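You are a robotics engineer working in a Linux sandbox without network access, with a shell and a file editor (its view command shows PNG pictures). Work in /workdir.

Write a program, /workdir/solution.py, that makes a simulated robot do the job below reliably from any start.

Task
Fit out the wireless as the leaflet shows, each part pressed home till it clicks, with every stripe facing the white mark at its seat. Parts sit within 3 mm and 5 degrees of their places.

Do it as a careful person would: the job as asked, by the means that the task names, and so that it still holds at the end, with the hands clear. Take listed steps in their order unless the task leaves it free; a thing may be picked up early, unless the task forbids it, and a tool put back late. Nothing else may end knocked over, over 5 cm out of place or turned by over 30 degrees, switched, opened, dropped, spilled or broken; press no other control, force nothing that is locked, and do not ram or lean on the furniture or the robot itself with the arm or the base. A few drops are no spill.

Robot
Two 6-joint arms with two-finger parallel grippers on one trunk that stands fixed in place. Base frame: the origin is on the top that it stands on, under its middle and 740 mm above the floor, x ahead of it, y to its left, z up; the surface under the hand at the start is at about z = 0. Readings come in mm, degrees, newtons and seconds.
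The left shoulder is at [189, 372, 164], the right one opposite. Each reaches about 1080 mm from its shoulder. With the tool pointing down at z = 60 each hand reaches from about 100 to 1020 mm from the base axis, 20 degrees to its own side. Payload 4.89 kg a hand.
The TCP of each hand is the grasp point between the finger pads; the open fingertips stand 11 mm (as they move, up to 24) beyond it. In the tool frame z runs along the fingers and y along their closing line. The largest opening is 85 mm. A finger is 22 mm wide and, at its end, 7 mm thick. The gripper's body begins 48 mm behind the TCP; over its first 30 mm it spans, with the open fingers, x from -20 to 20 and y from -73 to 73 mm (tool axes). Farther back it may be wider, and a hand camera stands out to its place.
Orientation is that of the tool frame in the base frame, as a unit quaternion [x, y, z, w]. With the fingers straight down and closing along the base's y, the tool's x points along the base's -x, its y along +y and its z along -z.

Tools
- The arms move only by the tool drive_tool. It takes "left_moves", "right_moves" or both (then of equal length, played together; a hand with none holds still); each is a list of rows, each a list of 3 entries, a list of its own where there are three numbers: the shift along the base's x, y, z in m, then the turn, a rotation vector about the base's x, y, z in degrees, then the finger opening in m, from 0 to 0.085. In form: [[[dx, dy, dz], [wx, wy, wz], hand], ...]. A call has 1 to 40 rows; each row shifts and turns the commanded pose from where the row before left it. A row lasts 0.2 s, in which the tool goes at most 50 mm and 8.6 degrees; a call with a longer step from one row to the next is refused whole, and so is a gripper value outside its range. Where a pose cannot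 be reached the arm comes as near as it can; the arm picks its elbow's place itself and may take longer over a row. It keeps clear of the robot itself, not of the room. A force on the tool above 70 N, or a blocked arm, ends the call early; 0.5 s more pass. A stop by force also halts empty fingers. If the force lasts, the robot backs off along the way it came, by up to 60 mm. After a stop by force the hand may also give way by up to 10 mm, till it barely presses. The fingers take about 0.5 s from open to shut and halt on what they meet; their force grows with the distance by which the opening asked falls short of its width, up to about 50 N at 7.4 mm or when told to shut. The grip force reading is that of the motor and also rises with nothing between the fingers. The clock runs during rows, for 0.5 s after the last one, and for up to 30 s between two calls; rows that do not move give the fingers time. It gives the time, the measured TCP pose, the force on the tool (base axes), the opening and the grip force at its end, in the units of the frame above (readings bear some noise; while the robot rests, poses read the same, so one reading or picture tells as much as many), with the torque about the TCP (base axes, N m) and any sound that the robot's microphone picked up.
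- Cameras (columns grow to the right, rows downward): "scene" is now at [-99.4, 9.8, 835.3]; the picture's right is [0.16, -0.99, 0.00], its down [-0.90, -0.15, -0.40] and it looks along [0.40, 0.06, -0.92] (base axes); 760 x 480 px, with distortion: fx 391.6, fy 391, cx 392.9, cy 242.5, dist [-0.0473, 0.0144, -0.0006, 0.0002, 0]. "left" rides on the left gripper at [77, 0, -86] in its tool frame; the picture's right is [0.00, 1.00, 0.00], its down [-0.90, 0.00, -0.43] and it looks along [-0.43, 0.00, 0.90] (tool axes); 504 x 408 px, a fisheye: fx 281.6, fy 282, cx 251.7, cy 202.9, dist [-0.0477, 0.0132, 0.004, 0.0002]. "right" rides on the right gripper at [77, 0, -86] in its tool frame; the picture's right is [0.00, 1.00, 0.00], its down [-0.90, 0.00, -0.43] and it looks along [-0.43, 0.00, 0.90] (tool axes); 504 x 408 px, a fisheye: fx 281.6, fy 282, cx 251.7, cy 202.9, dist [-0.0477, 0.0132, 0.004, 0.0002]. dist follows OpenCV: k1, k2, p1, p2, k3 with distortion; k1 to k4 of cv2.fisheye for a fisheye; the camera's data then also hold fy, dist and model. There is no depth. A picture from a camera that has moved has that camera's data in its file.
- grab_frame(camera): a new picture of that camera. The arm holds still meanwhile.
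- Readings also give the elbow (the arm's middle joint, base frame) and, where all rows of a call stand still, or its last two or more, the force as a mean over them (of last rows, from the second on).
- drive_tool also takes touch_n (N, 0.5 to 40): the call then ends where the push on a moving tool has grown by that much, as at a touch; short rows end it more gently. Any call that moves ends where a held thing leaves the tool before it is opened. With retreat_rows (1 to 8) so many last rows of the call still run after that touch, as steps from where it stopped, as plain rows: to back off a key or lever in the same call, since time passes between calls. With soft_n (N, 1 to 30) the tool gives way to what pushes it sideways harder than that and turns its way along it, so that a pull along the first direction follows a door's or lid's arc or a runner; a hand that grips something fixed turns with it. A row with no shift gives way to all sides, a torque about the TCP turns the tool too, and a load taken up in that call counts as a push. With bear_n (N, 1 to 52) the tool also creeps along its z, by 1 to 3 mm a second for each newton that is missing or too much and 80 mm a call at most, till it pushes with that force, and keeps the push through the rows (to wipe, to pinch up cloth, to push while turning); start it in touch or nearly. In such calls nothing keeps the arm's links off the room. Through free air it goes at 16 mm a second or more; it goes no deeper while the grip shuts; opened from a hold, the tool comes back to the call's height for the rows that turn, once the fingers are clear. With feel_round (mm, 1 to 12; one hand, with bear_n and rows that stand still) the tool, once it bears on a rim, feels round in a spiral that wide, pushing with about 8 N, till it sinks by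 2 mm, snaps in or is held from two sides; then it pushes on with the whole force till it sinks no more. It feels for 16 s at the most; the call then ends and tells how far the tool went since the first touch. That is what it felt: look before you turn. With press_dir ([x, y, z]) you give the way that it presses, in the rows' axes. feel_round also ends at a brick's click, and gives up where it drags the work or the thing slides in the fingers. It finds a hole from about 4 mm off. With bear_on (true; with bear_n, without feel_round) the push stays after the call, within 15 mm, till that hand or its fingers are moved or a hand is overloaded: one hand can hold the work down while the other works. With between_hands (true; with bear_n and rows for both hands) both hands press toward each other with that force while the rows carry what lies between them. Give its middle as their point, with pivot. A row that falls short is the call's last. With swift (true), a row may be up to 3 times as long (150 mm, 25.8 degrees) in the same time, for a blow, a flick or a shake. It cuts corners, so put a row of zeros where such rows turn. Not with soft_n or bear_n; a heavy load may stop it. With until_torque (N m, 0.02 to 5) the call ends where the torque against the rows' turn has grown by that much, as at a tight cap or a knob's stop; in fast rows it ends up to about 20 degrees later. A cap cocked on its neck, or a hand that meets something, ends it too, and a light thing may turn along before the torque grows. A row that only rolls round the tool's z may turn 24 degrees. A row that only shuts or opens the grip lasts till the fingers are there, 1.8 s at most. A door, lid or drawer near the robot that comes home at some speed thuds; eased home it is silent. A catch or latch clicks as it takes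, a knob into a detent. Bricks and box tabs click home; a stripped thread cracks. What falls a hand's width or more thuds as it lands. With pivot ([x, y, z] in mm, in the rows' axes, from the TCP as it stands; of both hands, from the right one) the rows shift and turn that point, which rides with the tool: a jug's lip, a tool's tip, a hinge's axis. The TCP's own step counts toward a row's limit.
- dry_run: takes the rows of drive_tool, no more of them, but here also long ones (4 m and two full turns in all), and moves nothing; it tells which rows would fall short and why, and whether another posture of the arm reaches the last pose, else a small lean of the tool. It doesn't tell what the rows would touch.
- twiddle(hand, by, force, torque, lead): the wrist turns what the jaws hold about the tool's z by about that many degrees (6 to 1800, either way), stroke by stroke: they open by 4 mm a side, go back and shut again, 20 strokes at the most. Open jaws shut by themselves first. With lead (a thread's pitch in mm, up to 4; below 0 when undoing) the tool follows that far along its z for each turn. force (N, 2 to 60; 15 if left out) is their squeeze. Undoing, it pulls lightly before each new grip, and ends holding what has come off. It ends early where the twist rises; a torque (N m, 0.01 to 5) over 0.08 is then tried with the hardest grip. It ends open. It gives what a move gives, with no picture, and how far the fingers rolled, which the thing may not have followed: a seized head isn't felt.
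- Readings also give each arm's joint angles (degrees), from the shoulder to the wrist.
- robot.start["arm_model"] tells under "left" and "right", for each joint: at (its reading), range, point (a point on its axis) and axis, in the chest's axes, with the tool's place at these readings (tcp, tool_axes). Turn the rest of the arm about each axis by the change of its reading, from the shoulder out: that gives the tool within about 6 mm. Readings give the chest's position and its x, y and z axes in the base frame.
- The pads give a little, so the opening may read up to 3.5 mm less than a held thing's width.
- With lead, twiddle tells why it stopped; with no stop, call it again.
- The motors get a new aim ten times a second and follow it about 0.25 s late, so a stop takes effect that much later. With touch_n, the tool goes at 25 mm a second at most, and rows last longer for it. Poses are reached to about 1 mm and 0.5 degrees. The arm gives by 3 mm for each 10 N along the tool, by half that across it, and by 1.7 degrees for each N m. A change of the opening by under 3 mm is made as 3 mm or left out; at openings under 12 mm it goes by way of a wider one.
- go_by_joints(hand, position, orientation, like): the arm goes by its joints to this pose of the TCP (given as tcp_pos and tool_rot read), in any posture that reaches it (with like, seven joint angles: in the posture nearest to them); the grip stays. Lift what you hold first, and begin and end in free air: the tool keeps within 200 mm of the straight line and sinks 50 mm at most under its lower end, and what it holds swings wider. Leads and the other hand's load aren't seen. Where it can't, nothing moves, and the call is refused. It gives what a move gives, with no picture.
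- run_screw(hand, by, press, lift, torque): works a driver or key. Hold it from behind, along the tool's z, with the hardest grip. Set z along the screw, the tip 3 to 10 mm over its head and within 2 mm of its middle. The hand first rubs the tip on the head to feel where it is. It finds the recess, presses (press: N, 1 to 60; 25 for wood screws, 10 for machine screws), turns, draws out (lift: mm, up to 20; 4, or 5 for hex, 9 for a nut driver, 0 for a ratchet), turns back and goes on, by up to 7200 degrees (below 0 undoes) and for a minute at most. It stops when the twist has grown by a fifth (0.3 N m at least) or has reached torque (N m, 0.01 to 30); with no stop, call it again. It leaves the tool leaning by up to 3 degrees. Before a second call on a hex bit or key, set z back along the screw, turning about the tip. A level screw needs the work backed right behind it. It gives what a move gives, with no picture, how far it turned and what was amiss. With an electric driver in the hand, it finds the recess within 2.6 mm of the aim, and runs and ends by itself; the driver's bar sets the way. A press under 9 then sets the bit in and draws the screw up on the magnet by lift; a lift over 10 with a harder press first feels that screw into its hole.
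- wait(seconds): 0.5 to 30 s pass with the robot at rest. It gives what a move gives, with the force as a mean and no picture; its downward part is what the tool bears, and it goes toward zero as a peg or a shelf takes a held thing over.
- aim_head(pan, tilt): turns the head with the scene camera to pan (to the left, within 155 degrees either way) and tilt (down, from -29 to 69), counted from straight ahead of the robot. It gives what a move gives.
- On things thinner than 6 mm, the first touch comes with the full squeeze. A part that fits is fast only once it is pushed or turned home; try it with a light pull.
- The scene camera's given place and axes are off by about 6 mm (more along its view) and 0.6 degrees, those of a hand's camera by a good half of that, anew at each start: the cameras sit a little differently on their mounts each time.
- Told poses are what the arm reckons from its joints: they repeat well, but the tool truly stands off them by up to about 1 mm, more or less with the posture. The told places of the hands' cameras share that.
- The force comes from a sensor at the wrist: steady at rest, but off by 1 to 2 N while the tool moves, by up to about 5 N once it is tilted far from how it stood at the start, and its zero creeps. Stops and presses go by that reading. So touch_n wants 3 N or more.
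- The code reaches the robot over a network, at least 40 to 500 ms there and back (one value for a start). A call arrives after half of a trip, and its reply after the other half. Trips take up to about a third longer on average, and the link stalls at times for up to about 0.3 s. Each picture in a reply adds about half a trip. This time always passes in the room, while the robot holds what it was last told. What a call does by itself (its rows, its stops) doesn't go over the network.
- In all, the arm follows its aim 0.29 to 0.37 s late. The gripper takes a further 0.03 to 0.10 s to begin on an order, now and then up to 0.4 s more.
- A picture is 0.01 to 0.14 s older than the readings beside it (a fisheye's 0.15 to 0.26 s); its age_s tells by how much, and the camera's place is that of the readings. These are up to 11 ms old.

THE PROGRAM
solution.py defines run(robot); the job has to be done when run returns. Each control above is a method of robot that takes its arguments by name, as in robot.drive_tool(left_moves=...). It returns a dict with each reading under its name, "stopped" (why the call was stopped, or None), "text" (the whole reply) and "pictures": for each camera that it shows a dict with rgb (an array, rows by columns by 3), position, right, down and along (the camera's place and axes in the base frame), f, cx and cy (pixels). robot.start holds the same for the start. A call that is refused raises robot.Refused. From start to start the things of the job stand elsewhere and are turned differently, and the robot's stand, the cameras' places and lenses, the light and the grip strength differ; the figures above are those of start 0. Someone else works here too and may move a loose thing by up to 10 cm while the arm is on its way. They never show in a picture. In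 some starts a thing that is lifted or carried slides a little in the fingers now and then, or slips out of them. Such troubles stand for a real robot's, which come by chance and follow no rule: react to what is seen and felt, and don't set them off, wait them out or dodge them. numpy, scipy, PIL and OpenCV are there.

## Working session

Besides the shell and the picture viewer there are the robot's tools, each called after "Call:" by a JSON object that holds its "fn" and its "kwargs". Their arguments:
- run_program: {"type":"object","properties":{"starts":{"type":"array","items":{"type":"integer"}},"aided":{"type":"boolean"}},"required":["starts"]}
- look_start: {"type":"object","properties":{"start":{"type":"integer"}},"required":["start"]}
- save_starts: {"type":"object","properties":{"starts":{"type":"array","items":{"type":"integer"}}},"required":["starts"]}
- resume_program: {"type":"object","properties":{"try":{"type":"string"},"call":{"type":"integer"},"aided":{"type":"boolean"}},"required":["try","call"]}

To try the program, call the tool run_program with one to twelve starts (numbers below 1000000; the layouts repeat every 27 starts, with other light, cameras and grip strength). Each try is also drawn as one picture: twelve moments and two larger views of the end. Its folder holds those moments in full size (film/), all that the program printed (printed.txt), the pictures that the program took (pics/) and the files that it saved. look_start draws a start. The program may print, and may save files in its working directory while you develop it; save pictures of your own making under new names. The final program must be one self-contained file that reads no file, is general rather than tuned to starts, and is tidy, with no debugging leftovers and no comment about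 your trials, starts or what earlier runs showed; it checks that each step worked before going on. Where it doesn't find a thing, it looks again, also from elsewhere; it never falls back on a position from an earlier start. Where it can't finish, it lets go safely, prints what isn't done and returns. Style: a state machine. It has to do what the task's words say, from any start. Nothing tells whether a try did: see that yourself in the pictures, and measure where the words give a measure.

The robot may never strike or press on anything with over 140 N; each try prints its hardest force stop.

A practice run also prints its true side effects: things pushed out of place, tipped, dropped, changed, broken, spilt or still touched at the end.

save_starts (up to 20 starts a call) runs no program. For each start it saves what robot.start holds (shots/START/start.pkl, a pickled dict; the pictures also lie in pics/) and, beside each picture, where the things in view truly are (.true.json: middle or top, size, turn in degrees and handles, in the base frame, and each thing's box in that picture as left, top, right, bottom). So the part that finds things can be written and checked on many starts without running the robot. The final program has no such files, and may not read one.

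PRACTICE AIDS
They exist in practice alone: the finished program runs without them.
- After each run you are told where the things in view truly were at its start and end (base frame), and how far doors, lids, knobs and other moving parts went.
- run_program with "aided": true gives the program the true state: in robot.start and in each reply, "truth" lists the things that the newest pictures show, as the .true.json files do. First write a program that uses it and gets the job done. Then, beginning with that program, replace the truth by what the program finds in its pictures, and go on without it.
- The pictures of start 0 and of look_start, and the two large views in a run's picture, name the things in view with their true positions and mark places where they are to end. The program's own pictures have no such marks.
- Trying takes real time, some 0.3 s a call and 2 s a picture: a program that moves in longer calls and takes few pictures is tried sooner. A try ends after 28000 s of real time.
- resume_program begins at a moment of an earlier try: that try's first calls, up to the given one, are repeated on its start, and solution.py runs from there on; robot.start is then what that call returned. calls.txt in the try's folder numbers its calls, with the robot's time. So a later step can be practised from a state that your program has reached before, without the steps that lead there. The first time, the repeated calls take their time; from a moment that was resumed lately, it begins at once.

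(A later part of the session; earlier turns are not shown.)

```bash
cd /workdir && cat src/a_base.py src/f_sight.py; cat dev/harness.py; cat dev/force_drop.txt; cat dev/fallenset.py
```

```text
"""Fit out the wireless: five valves, two coils, two cans, the dial and two knobs.

The program is a state machine (class Job). It surveys the bench with the hand cameras and
then takes the parts in the leaflet's order. One hand picks a lying part up and passes it
to the other, which holds it by its top. The free hand's camera measures how the part and
its stripe sit in that grip. The part is lowered into its seat by feel and pressed till it
is heard to click. All lengths are in mm, all angles in degrees.
"""
import copy
import heapq
import itertools
from dataclasses import dataclass, replace
from functools import cached_property, lru_cache, partial

import cv2
import numpy as np
from scipy.optimize import least_squares
from scipy.sparse.csgraph import dijkstra
from scipy.spatial.transform import Rotation

HANDS = ("left", "right")
X, Y, Z = np.eye(3)


# ---------------------------------------------------------------- poses

def unit(v):
    v = np.asarray(v, float)
    return v / (np.linalg.norm(v, axis=-1, keepdims=True) + 1e-12)


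def heading(angle):
    """The level direction at this angle from x."""
    a = np.radians(angle)
    return np.stack([np.cos(a), np.sin(a), np.zeros_like(a)], -1)


def bearing(v):
    return np.degrees(np.arctan2(v[..., 1], v[..., 0]))


def wrap(angle):
    return (angle + 180.0) % 360.0 - 180.0


def angle_between(a, b):
    return np.degrees(np.arccos(np.clip(np.sum(unit(a) * unit(b), -1), -1, 1)))


def shift(v):
    pose = np.eye(4)
    pose[:3, 3] = v
    return pose


def turn(rotvec):
    pose = np.eye(4)
    pose[:3, :3] = cv2.Rodrigues(np.radians(np.asarray(rotvec, float)))[0]
    return pose


def spins(angles):
    return np.array([turn(Z * angle) for angle in angles])


def frame(origin, z, x=None):
    """The pose at origin with this z axis, and with its x axis as near to x as can be."""
    z = unit(z)
    if x is None:
        x = X if abs(z[0]) < 0.8 else Y
    y = unit(np.cross(z, x))
    pose = shift(origin)
    pose[:3, :3] = np.stack([np.cross(y, z), y, z], 1)
    return pose


def upright(origin, yaw):
    return frame(origin, Z, heading(yaw))


def inverse(pose):
    return np.linalg.inv(pose)


def transform(pose, points):
    return np.asarray(points, float) @ pose[:3, :3].T + pose[:3, 3]


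def difference(a, b):
    """Shift and rotation vector, in base axes, that lead from pose a to pose b."""
    rotvec = Rotation.from_matrix(b[:3, :3] @ a[:3, :3].T).as_rotvec(degrees=True)
    return b[:3, 3] - a[:3, 3], rotvec


def between(a, b, count):
    """Evenly spaced poses after a, up to b."""
    step, rotvec = difference(a, b)
    poses = np.tile(a, (count, 1, 1))
    for pose, share in zip(poses, np.arange(1, count + 1) / count):
        pose[:3, :3] = turn(rotvec * share)[:3, :3] @ a[:3, :3]
        pose[:3, 3] += step * share
    return poses


def grid(xs, ys, z=0.0):
    """Points on a level grid: a row for each y, a column for each x."""
    return np.stack(np.meshgrid(xs, ys, [z]), -1)[:, :, 0].astype(float)


def leaning(lean, sides):
    """Lines of sight that lean from straight down, so as to look from each of the sides."""
    return -Z * np.cos(np.radians(lean)) - heading(np.asarray(sides, float)) * np.sin(np.radians(lean))


# ---------------------------------------------------------------- finding things by their colours

COLOURS = {  # tones relative to the wood, and how far they spread
    "wood": ([0.0, 0.0, 0.0], [0.25, 0.026, 0.045]),
    "rack": ([0.0, 0.075, 0.03], [0.2, 0.03, 0.05]),
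    "cream": ([0.08, -0.09, 0.04], [0.16, 0.025, 0.04]),
    "black": ([-1.2, -0.1, 0.21], [0.35, 0.07, 0.08]),
    "grey": ([-0.25, -0.15, 0.27], [0.25, 0.045, 0.05]),
    "glass": ([-0.03, -0.09, 0.16], [0.18, 0.04, 0.05]),
    "white": ([0.35, -0.15, 0.26], [0.22, 0.045, 0.06]),
    "red": ([-0.7, 0.72, 0.17], [0.3, 0.17, 0.08]),
    "gold": ([-0.33, 0.05, -0.34], [0.28, 0.05, 0.1]),
    "green": ([-0.76, -0.68, -0.21], [0.3, 0.18, 0.1]),
    "orange": ([-0.55, 0.42, -0.35], [0.3, 0.08, 0.11]),
    "blue": ([-0.7, -0.4, 0.73], [0.3, 0.13, 0.13]),
    "brown": ([-0.8, 0.27, -0.01], [0.3, 0.08, 0.09])}

PALE, DARK, WOODEN = "grey white glass", "brown black", "wood rack cream"


def colour_shares(tones):
    """How likely each colour is, given the tones."""
    odds = {}
    for name, (mean, spread) in COLOURS.items():
        off = np.square((tones - np.float32(mean)) / np.float32(spread)) @ np.ones(3, np.float32)
        odds[name] = np.float32(np.prod(spread) ** -0.5) / (1 + off / 6) ** 5
    total = sum(odds.values()) + 0.01
    return {name: value / total for name, value in odds.items()}


def patch(x_range, y_range, step=4.0):
    """Points (x, y) that cover a rectangle."""
    xs, ys = (np.linspace(a, b, int(abs(b - a) / step) + 1) for a, b in (x_range, y_range))
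    return grid(xs, ys).reshape(-1, 3)[:, :2]


def ring(radius, count=16, centre=(0, 0)):
    return heading(np.arange(count) * 360 / count)[:, :2] * radius + centre


def border(half_x, half_y, step=12.0):
    return np.concatenate([patch((-half_x, half_x), (y, y), step) for y in (-half_y, half_y)]
                          + [patch((x, x), (-half_y, half_y), step) for x in (-half_x, half_x)])


class Map:
    """The colours that the views show on a level plane, seen from above."""

    def __init__(self, views, height, area, step, hiding=()):
        self.origin, self.step = np.array([area[0], area[2]], float), step
        self.cells = grid(np.arange(area[0], area[1], step), np.arange(area[2], area[3], step), height)
        total, weights = np.zeros(self.cells.shape, np.float32), np.zeros(self.cells.shape[:2], np.float32)
        for view in views:
            distance = np.linalg.norm(self.cells - view.eye, axis=2)
            near = distance < 2.0 * (view.eye[2] - height)
            points = self.cells[near]
            if len(points):
                pixels = view.project(points)
                seen = view.shows(points, pixels)
                for solid in hiding:
                    seen &= ~solid.hides(view.eye, points)
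                weight = seen * ((view.eye[2] - height) / distance[near]) ** 8 * (400 / distance[near]) ** 5
                weight *= np.where(lookup(view.rgb, pixels)[:, 0] > 250, 0.1, 1.0)
                total[near] += lookup(view.tones, pixels) * weight[:, None]
                weights[near] += weight
        self.seen = np.pad(weights[1:-1, 1:-1] > 0, 1)
        self.tones = total / (weights[..., None] + 1e-12)
        self.shares = {name: share * self.seen for name, share in colour_shares(self.tones).items()}

    def layer(self, colours):
        return sum(self.shares[name] for name in colours.split())

    def scores(self, pattern, places):
        """How well a pattern (points, colours, weight) fits at each of the places (x, y, yaw)."""
        along = heading(places[:, 2]).astype(np.float32)[:, None, :2] / self.step
        centres = ((places[:, None, :2] - self.origin) / self.step).astype(np.float32)
        score = 0.0
        for points, colours, weight in pattern:
            points = points.astype(np.float32)
            pixels = centres + along * points[:, :1] + along[..., ::-1] * np.float32([-1, 1]) * points[:, 1:]
            score = score + weight * lookup(self.layer(colours), pixels).mean(1)
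        return score

    def best(self, pattern, spacing, yaws, but=()):
        """The score and the place (x, y, yaw) where the pattern fits best; its origin has its first colour."""
        stride = max(1, round(spacing / self.step))
        likely = cv2.blur(self.layer(pattern[0][1]), (2 * stride + 1,) * 2)[::stride, ::stride].ravel()
        centres = self.cells[::stride, ::stride, :2].reshape(-1, 2)
        for place in but:
            likely[np.linalg.norm(centres - place[:2], axis=1) < 45] = 0
        centres = centres[np.argsort(-likely)[:min(4000, max(1, np.sum(likely > 0.2)))]]
        places = np.concatenate([np.repeat(centres, len(yaws), 0), np.tile(yaws, len(centres))[:, None]], 1)
        sparse = [(points[np.linspace(0, len(points) - 1, 11).astype(int)], *rest) for points, *rest in pattern]
        for stage, count in ((sparse, 1500), (pattern, 8)):
            places = places[np.argsort(-self.scores(stage, places))[:count]]
        steps = np.array(list(itertools.product((-1, 0, 1), repeat=3))) * [spacing, spacing, np.ptp(yaws[:2])]
        for scale in (0.6, 0.6, 0.4, 0.25, 0.12):
            trials = places[:, None] + scale * steps
            scores = self.scores(pattern, trials.reshape(-1, 3)).reshape(len(places), -1)
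            places = trials[np.arange(len(places)), scores.argmax(1)]
        return scores.max(), places[scores.max(1).argmax()]

    def erase(self, solids, margin=0.0):
        """Blanks the cells in the solids."""
        for solid in solids:
            extent = np.abs(solid.pose[:3, :3]) @ solid.half + margin
            low, high = (np.maximum((solid.pose[:3, 3] + side * extent)[:2] - self.origin, 0) / self.step for side in (-1, 1))
            window = np.s_[int(low[1]):int(high[1]) + 2, int(low[0]):int(high[0]) + 2]
            inside = solid.distance(self.cells[window]) < margin
            for share in self.shares.values():
                share[window][inside] = 0

# ================= development harness (not part of the final program)
import pickle, time, resource, os
_look = Body.look
LOG, SNAPS = [], []
TRUTH = {}
def _state(): return getattr(Job, 'now', '')
def look(self, arm):
    reply = self.robot.grab_frame(camera=arm.hand); picture = reply["pictures"][arm.hand]
    balls = np.concatenate([each.balls(tool=hand_balls(each.width))[0] for each in self.arms])
    job = Job.me; hold = job.hold
    LOG.append(dict(hand=arm.hand, state=_state(), step=job.step and job.step.kind.name, picture={k: v for k, v in picture.items() if k != 'rgb'}, balls=balls.astype(np.float32),
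                    tools={a.hand: a.pose.copy() for a in self.arms}, correction=arm.camera.correction.copy(), truth=reply.get('truth'), case=job.bench.case,
                    hold=hold and (hold.arm.hand, hold.kind.name, hold.pose.copy()), part=job.part and job.part.pose))
    Job.truth = reply.get('truth') or []
    view = View(arm.camera, picture, balls); view.n = len(LOG) - 1
    return view
Body.look = look
_rows = Body.run_rows
def run_rows(self, arm, steps, rest=2, **o):
    real = self.robot.drive_tool
    def drive(**k):
        r = real(**k); Job.t = r['time']
        if r.get('heard') and 'snap' not in str(r['heard']): print('   HEARD', r['heard'], r['time'])
        if r['stopped'] and not {'touch_n', 'bear_n', 'until_torque'} & set(k): print('   STOP', r['stopped'][:160], r['time'])
        if 'short' in r['text']:
            print('   SHORT', [l for l in r['text'].splitlines() if 'short' in l][0][:300], np.round(r['left_joint angles']), np.round(r['right_joint angles']), r['left_tcp_pos'], r['right_tcp_pos'])
        if 'feel_round' in k or 'until_torque' in k: print('   TEXT', r['stopped'], [l for l in r['text'].splitlines() if not l.startswith(('left_', 'right_', 'chest', 'head', 'time'))])
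        return r
    class R: drive_tool = staticmethod(drive)
    keep, self.robot = self.robot, R
    try: return _rows(self, arm, steps, rest, **o)
    finally: self.robot = keep
Body.run_rows = run_rows
def _wrap(name):
    f = getattr(Job, name)
    def g(self):
        Job.now = name
        if name == 'next_step' or VERBOSE: print(f'[{getattr(Job, "t", 0):.0f}s cpu{time.process_time():.0f} #{len(LOG)}] {name}', (self.to_do[0].kind.name if self.to_do else '') if name == 'next_step' else '')
        if name == 'recover':
            b = self.bench
            SNAPS.append(dict(n=len(LOG), case=b.case, room=(b.right, b.left, b.back), fixtures=[b.fixtures.get(t) for t in (LEAFLET, COFFER, *RACKS)],
                              parts=[(p.kind.name, p.pose, p.seat, p.mouth_known) for p in b.parts], part=self.part and b.parts.index(self.part), why=str(self.trouble),
                              arms=[(a.pose, a.q, a.width, a.opening, a.load, list(a.shunned), a.caution, a.stop) for a in self.body.arms],
                              hold=self.hold and (self.hold.arm.hand, self.hold.pose, self.hold.width, self.hold.from_top)))
        out = f(self)
        if name == 'inspect' or (name == 'come_over_seat' and VERBOSE):
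            ts = [t for t in Job.truth if self.step.kind.name.split()[0] in t['name'] and 'tilt' in t and 'rack' not in t['name']]
            cs = [t for t in Job.truth if 'case' in t['name']]
            if ts and cs and name == 'inspect':
                C = upright([*cs[0]['centre'][:2], 0], cs[0]['yaw']); t = min(ts, key=lambda t: np.linalg.norm(transform(inverse(C), t['centre'])[:2] - self.step.foot[:2]))
                print('   TRUTH', np.round(transform(inverse(C), t['centre']) - self.step.foot - Z * self.step.kind.length / 2, 1), 'yaw', wrap(t['yaw'] - cs[0]['yaw']), 'tilt', t['tilt'])
        return out
    g.__name__ = name
    setattr(Job, name, g)
VERBOSE = True
for _n in ('start survey plan_ahead next_step search approach grasp find_in_hand pass_to_top pass_back measure lay_down come_over_seat lower feel_round align centre_key turn_dial press tamp inspect recover finish').split(): _wrap(_n)
def run(robot):
    import sys, builtins
    np.set_printoptions(suppress=True, linewidth=200)
    out = open('trace.txt', 'w', buffering=1); real = builtins.print
    def pr(*a, **k):
        real(*a, **k, file=out)
        if str(a[0]).startswith('Not done'): real(str(a[0])[:110])
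    globals()['print'] = pr
    Job.me = job = Job(robot)
    ST = int(os.getcwd().split('start')[-1]) if 'start' in os.getcwd() else -1; print('cwd', os.getcwd())
    if os.path.exists('/workdir/dev/force.py'): exec(open('/workdir/dev/force.py').read(), globals() | locals())
    elif ONLY: job.to_do = [STEPS[i] for i in ONLY]
    try: job.run()
    finally:
        pickle.dump(LOG, open('log.pkl', 'wb')); pickle.dump(SNAPS, open('snaps.pkl', 'wb'))
        real('end', getattr(Job, 't', 0), 'cpu', round(time.process_time()), 'MB', resource.getrusage(0).ru_maxrss // 1024)
rng = np.random.default_rng(ST)
job.to_do = [STEPS[i] for i in (9, 10, 11, 7, int(rng.choice([5, 6])), int(rng.choice([0, 1])), int(rng.choice([2, 3, 4])))]
job.done = [STEPS[5], STEPS[6]]
def drop(job=job, rng=rng):
    Job.now = 'drop'
    body, hold, b = job.body, job.hold, job.bench; arm, kind = hold.arm, hold.kind
    mode = rng.choice(['tilt', 'tilt', 'case', 'flat'] if not kind.lies else ['case', 'rack', 'tilt'] if kind is CAN else ['case', 'case', 'rack', 'part'])
    goals = []
    for _ in range(60):
        pose = arm.pose.copy()
        if mode == 'tilt':
            pose = shift([*rng.uniform([220, -300], [480, 300]), 90]) @ turn(Z * rng.uniform(-180, 180)) @ frame(0 * Z, -Z) @ turn(Y * rng.choice([-1, 1]) * rng.uniform(45, 75))
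            if min(s.distance(pose[:3, 3] * [1, 1, 0] + 15 * Z) for s in b.things()) < 60: continue
        elif mode == 'case': pose = b.case @ shift([*rng.uniform([-130, -70], [130, 70]), 150]) @ turn(Z * rng.uniform(-180, 180)) @ frame(0 * Z, -Z)
        elif mode == 'rack': pose = b.fixtures[RACKS[rng.integers(2)]] @ shift([*rng.uniform([-70, -35], [70, 35]), 100]) @ turn(Z * rng.uniform(-180, 180)) @ frame(0 * Z, -Z)
        elif mode == 'part':
            p = rng.choice([p for p in b.parts if p.pose is not None]); pose = shift(p.middle * [1, 1, 0] + [*rng.uniform(-15, 15, 2), 100]) @ turn(Z * rng.uniform(-180, 180)) @ frame(0 * Z, -Z)
        q = arm.reach(pose)
        if arm.fits(q, b.solids(), 15)[0]: goals.append((arm, pose))
    if goals: body.travel_to_any(iter(goals))
    at = kind.middle(hold.place); job.hold = None; let_go(body, arm, 30); body.run_rows(arm, [], rest=8)
    name = {'can': 'screening can', 'dial': 'tuning dial', 'knob': 'fluted knob'}.get(kind.name, kind.name)
    try:
        job.lookout.view_of(at * [1, 1, 0], [330])
        ts = [t for t in Job.truth if t['name'] == name]
        t = min(ts, key=lambda t: np.linalg.norm((t['centre'] - at)[:2])); print('DROP', len(LOG) - 1, kind.name, mode, np.round(at), t['centre'], t['yaw'], t['tilt'])
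        real('DROP', kind.name, mode, 'went', round(np.linalg.norm((t['centre'] - at)[:2])), 'z', t['centre'][2], 'tilt', t['tilt']) if 0 else None
        LOG[-1]['drop'] = (at, t)
        side = rng.uniform(0, 360)
        for s in (0, 120):
            job.lookout.view_of(np.array(t['centre']), [250], leaning(32, side + s + np.array([0, -25, 25, 50, -50, 180])), np.array([0, 200, 200, 600, 600, 900]))
        b.unexplored.append(cylinder(shift(t['centre']), -40, 30, 45))
    except (ValueError, NoWay) as e: print('DROP failed', kind.name, e)
    job.part.seat = shift([0, 0, -500]); job.part.kind = kind
    return job.next_step
Job.carry_on = lambda self, drop=drop: drop
Job.finish = lambda self: None
Job.plan_ahead = lambda self: self.next_step
"""fallenset.py RUN : the fallen-part finder on the forced drops"""
_b=__import__('sys').argv[1:]
__name__='x'
exec(open('/workdir/dev/resurvey.py').read())
import time
for d in sorted(sum([glob.glob(f'/workdir/runs/{a}*') for a in _b],[])):
    L,pics=rlog(d); drops=[n for n,e in enumerate(L) if 'drop' in e and n+2<len(L) and L[n+2]['state']=='drop' and e['drop'][1]['centre'][2]>0]
    if not drops: continue
    b,views,T=survey_of(d); b.find_fixtures(views,FIXTURES); b.parts=[]
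    for n in drops:
        at,t=L[n]['drop']; k=KN[L[n]['step']]; vs=[rview(L,pics,i) for i in(n,n+1,n+2)]; c=np.array(t['centre']); t0=time.process_time()
        others=[cylinder(shift(x['centre']),-20,20,KN[nm].length/2 if KN[nm].lies else 25) for x in L[n]['truth'] for nm in KN if x['name']==tname(KN[nm]) and np.linalg.norm(x['centre']-c)>70]
        sp=list(itertools.islice(colour_spots(k,vs,(c[0]-180,c[0]+160,c[1]-150,c[1]+190),b.things()+others+column('left')+column('right')+MAST),5))
        fits=[fit_fallen(k,vs,s,b.solids()[:1]+b.things()) for s in sp]
        if not fits: print(d[-7:],n,k.name,'NO SPOT'); continue
        i=int(np.argmax([f[0] for f in fits])); s,p=fits[i]
        print(d[-7:],n,k.name[:6],'spots',[round(np.linalg.norm(x-c)) for x in sp],[round(float(f[0]),2) for f in fits],'err',np.round(k.middle(p)-c),'tilt',round(angle_between(p[:3,2],Z)),t['tilt'],f'{time.process_time()-t0:.0f}s',flush=True)
```

```bash
cd /workdir && sed -n 1,198p src/c_arm.py | grep -n "def \|^[A-Z_]* *=" ; grep -n "def hand_balls" -A26 src/c_arm.py; grep -n "def solid_gap" -A18 src/c_arm.py; grep -n "PLATE\b.*=\|SOCKET_TOP.*=" src/g_case.py; grep -n "\.score" src/*.py; cat dev/ed.py; cat dev/resurvey.py; cat dev/mocktest.py
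```

```text
5:SHOULDER = np.array([60.0, -420.0, 164.0])  # of the right arm; the left is its mirror image
7:JOINT_LOW = np.array([-120.0, -70.0, 12.0, -60.0, 16.0, -172.0])
8:JOINT_HIGH = np.array([120.0, 95.0, 161.0, 230.0, 164.0, 172.0])
9:JOINT_TRAVEL = np.array([9.0, 10.0, 7.0, 4.0, 4.0, 1.6])  # mm that a degree moves the arm
10:FULLY_OPEN = 85.0
13:def mirror(hand, poses):
18:def arm_chain(q):
35:def tool_poses(hand, q):
39:def joint_angles(hand, poses):
61:def beads(a, b, count, radius):
68:def link_balls(hand, q):
86:def fingertip(width):
92:def hand_balls(width):
109:def place_balls(poses, balls):
116:def bounds(balls):
120:def near_balls(balls, others, far):
128:def ball_gap(a, b, far=60.0):
151:    def distance(self, points):
159:    def hides(self, eye, points):
168:def box(pose, centre, size):
172:def cylinder(pose, low, high, radius):
176:def solid_gap(balls, solids, far=60.0):
189:def column(hand):
194:MAST = [cylinder(np.eye(4), 0, 30, 40), cylinder(frame([10, 0, 0], [-0.23, 0, 1]), 0, 880, 25)]
197:COLUMN_BALLS = np.concatenate([beads([60, y, 25], [60, y, 190], 7, 60) for y in (-420, 420)]
92:def hand_balls(width):
93-    """Balls that fill the gripper and its camera, in the tool frame."""
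94-    tip, inner = fingertip(width), width / 2
95-    knuckle = np.array([0, inner + 25.7, tip - 51])
96-    finger = [beads([x, inner + 3.5, tip - 3.5], [x, inner + 3.5, tip - 34], 6, 3.5) for x in (-7.8, -2.6, 2.6, 7.8)]
97-    for x in (-3.5, 3.5):
98-        finger.append(beads([x, inner + 8, tip - 11], [x, inner + 8, tip - 32], 4, 5.6))
99-        finger.append(beads([x, inner + 13, tip - 39], knuckle + 2 * x * X, 3, 6.5))
100-        finger.append(beads(knuckle + 2 * x * X, [2 * x, 62, -88], 5, 10.0))
101-        finger.append(beads([3 * x, inner + 10, tip - 46], [3 * x, 13, -75], 4, 8.0))
102-    finger = np.concatenate(finger)
103-    body = [beads([0, -28, -70], [0, 28, -70], 3, 22.0), beads([0, -45, -92], [0, 45, -92], 2, 20.0),
104-            beads([0, 0, -104], [0, 0, -135], 2, 42.0), beads([42, 0, -135], [78, 0, -105], 3, 16.0),
105-            beads([80, 0, -96], [80, 0, -96], 1, 23.0), beads([-40, 0, -128], [-40, 0, -128], 1, 18.0)]
106-    return np.concatenate([finger, finger * [1, -1, 1, 1]] + body)
107-
108-
109-def place_balls(poses, balls):
110-    """Balls given in a frame, for each pose of that frame (n x k x 4)."""
111-    poses = np.reshape(poses, (-1, 4, 4))
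112-    centres = balls[:, :3] @ poses[:, :3, :3].transpose(0, 2, 1) + poses[:, None, :3, 3]
113-    return np.concatenate([centres, np.broadcast_to(balls[:, 3:], centres.shape[:2] + (1,))], 2)
114-
115-
116-def bounds(balls):
117-    return (balls[..., :3] - balls[..., 3:]).min(-2), (balls[..., :3] + balls[..., 3:]).max(-2)
118-
176:def solid_gap(balls, solids, far=60.0):
177-    """The least gap (up to far) between balls (n x k x 4) and solids, for each n."""
178-    gap = np.full(len(balls), far)
179-    low, high = bounds(balls)
180-    for solid in solids:
181-        centre, extent = solid.pose[:3, 3], np.abs(solid.pose[:3, :3]) @ solid.half
182-        near = np.all((low < centre + extent + far) & (high > centre - extent - far), 1)
183-        if near.any():
184-            gaps = solid.distance(balls[near, :, :3]) - balls[near, :, 3]
185-            gap[near] = np.minimum(gap[near], gaps.min(1))
186-    return gap
187-
188-
189-def column(hand):
190-    foot = shift([SHOULDER[0], SHOULDER[1] * (-1 if hand == "left" else 1), 0])
191-    return [cylinder(foot, 0, 100, 76), cylinder(foot, 0, 240, 62)]
192-
193-
194-MAST = [cylinder(np.eye(4), 0, 30, 40), cylinder(frame([10, 0, 0], [-0.23, 0, 1]), 0, 880, 25)]
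5:PLATE, SOCKET_TOP = 50.0, 65.0
src/f_sight.py:97:            places = places[np.argsort(-self.scores(stage, places))[:count]]
src/f_sight.py:101:            scores = self.scores(pattern, trials.reshape(-1, 3)).reshape(len(places), -1)
src/i_bench.py:74:        self.pose, self.score = self.kind.end_for_end(pose) if turned else pose, score
src/i_bench.py:192:            colour_score = chart.scores(kind.pattern, np.array([place]))[0]
def sub(p,a,b,n=1):
    p='/workdir/'+p; s=open(p).read(); assert s.count(a)>=1,(p,a); assert n==0 or s.count(a)==1,('ambiguous',a); open(p,'w').write(s.replace(a,b))
def cut(p,a,b,new):
    """replace from a up to (not including) b"""
    p='/workdir/'+p; s=open(p).read(); i=s.index(a); j=s.index(b,i+1) if b else len(s); open(p,'w').write(s[:i]+new+s[j:])
"""resurvey.py RUN... : the survey again on the logged views, against the truth"""
_a=__import__('sys').argv[1:]
exec(open('/workdir/dev/rl.py').read())
def survey_of(d):
    L,pics=rlog(d); idx=[i for i,e in enumerate(L) if e['state']=='survey']; views=[rview(L,pics,i) for i in idx]
    T={}
    for i in idx:
        for t in L[i]['truth'] or []: T[(t['name'],round(t['centre'][0]/15),round(t['centre'][1]/15))]=t
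    b=Bench(); b.case=L[idx[-1]+1]['case']; b.parts=[Part(s.kind) for s in STEPS]
    return b,views,list(T.values())
if __name__=='__main__':
  for d in sorted(sum([glob.glob(f'/workdir/runs/{a}*') for a in _a],[])):
    b,views,T=survey_of(d); b.find_fixtures(views,FIXTURES); b.find_parts(views,WITHIN_REACH,b.parts); out=[]
    for r,n in zip(RACKS,('long valve rack','short valve rack')):
        t=[t for t in T if t['name']==n]
        if r not in b.fixtures: out.append(n+' MISSING'); continue
        s=r.solids(b.fixtures[r])[0].pose
        if t:
            e=np.linalg.norm(s[:2,3]-t[0]['centre'][:2])
            if e>8: out.append(f"{n} at {np.round(s[:2,3])} true {t[0]['centre']}")
    for p in b.parts:
        ts=[t for t in T if t['name']==tname(p.kind)]
        if p.pose is None: out.append(p.kind.name+' MISSING'); continue
        e=min([np.linalg.norm(p.middle[:2]-t['centre'][:2]) for t in ts],default=99)
        if e>10: out.append(f'{p.kind.name} {np.round(p.middle[:2])} off {e:.0f} score {p.score:.2f}')
    print(d[-11:],[round(p.score,2) for p in b.parts[-3:]],out,flush=True)
import sys
_a=sys.argv[1:]; sys.argv=sys.argv[:1]
exec(open('/workdir/dev/world.py').read())
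import collections
rng=np.random.default_rng(int(_a[1]) if len(_a)>1 else 0)
Bench.find_parts_near=lambda self,view,point,*a,**k:[p for p in self.loose_parts() if p.pose is not None]
Hold.refit=lambda self,*a:rng.choice([1,0.5],p=[.9,.1])
best_fit=lambda k,s,g,*a:(1,g[0])
Job.centre_key=lambda self:None
Lookout.case_stayed=lambda *a:True
class V: pass
Body.look=lambda self,arm:(setattr(self.robot,'t',self.robot.t+1),V())[1]
mouth_darkness=lambda *a:rng.choice([0,1.])
_take=take
def take(body,arm,kind,grip,from_top):
    body.robot.hold[arm.hand]=grip.width-.4; return _take(body,arm,kind,grip,from_top)
def measure(body,hold):
    for r in present(body,hold.arm,hold.kind.hold-foot_height(hold.kind)-12,[150,180]): body.roll(hold.arm,r); body.look(hold.arm)
    if hold.kind.striped:
        body.roll(hold.arm,rng.uniform(-165,165))
        if not hold.stripe_known: hold.pose=hold.pose@turn(Z*rng.uniform(0,360)); hold.stripe_known=True
dial_turned=lambda views,pose:(pose,1)
fit_outline=lambda k,s,p,*a,**kw:(p,1)
shade_round=lambda v,p,a:np.zeros(len(a))
def lower(self): self.body.feel(self.hold.arm,self.over_seat(0),5); self.body.heard='snap'; self.free_force=np.zeros(3); return self.press
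Job.lower=lower
import os
if os.environ.get('DBG'):
    _r=Body.route
    def route(self,arm,goal,mind):
        w=_r(self,arm,goal,mind)
        if w is None:
            b=arm.balls(np.array([arm.q,goal])); S=self.bench.solids(); bb=arm.balls(joint_line(arm.q,goal,80)); __builtins__.print(np.round(arm.spare_room(bb,S)),np.round(solid_gap(bb[:,41:],S)),np.round(solid_gap(bb[:,3:41],S)),self.bench.right)
            __builtins__.print('noroute',arm.hand,mind,np.round(arm.q),np.round(goal),np.round(tool_poses(arm.hand,goal)[0,:3,3]),np.round(arm.spare_room(b,S)),np.round(solid_gap(b[:,41:],S)),np.round(ball_gap(b,arm.other.balls())),np.round(arm.other.q))
        return w
    Body.route=route
    _t=Body.travel
    def travel(self,arm,goal,*a,**k):
        try: return _t(self,arm,goal,*a,**k)
        except NoWay:
            q=joint_angles(arm.hand,goal); __builtins__.print('noway',arm.hand,np.round(q),np.round(ball_gap(arm.balls(q),arm.other.balls())),np.round(arm.other.q)); raise
    Body.travel=travel
cpu=collections.Counter(); cnt=collections.Counter(); sim=collections.Counter()
_p=print
for st in eval(_a[0]):
    b,body=world(st); job=Job(body.robot); job.bench,job.body=b,body; job.lookout=Lookout(body,b); msgs=[]
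    for a in body.arms: b.make_room_for(a.balls()[0]); body.glide(a,shift(Z*(370-a.pose[2,3]))@a.pose)
    state=job.plan_ahead; t0=time.process_time(); print=lambda *a:None
    while state:
        n=state.__name__; t=time.process_time(); s=body.robot.t
        if n in('pass_back','lay_down'): msgs.append(f'{job.step.kind.name}:{n}')
        if n=='search': msgs.append('SEARCH'); job.part.pose=keep; job.troubles+=3; state=job.approach; continue
        if job.part is not None and job.part.pose is not None: keep=job.part.pose
        try: state=state()
        except Trouble as e:
            msgs.append(f'{job.step.kind.name}:{n}:{e}'); job.troubles+=1
            job.stuck,job.trouble=state,e
            if isinstance(e,Lost): job.lose_part()
            state=job.finish if job.troubles>15 else job.recover
        cpu[n]+=time.process_time()-t; cnt[n]+=1; sim[n]+=body.robot.t-s
    print=_p; print(st,f't{body.robot.t:.0f} cpu{time.process_time()-t0:.0f}',[s.kind.name for s in STEPS if s not in job.done],[f'{m} x{c}' if c>1 else m for m,c in collections.Counter(msgs).items()],flush=True)
print({n:(cnt[n],round(cpu[n]/cnt[n],2),round(sim[n]/cnt[n],1)) for n in cnt})
```

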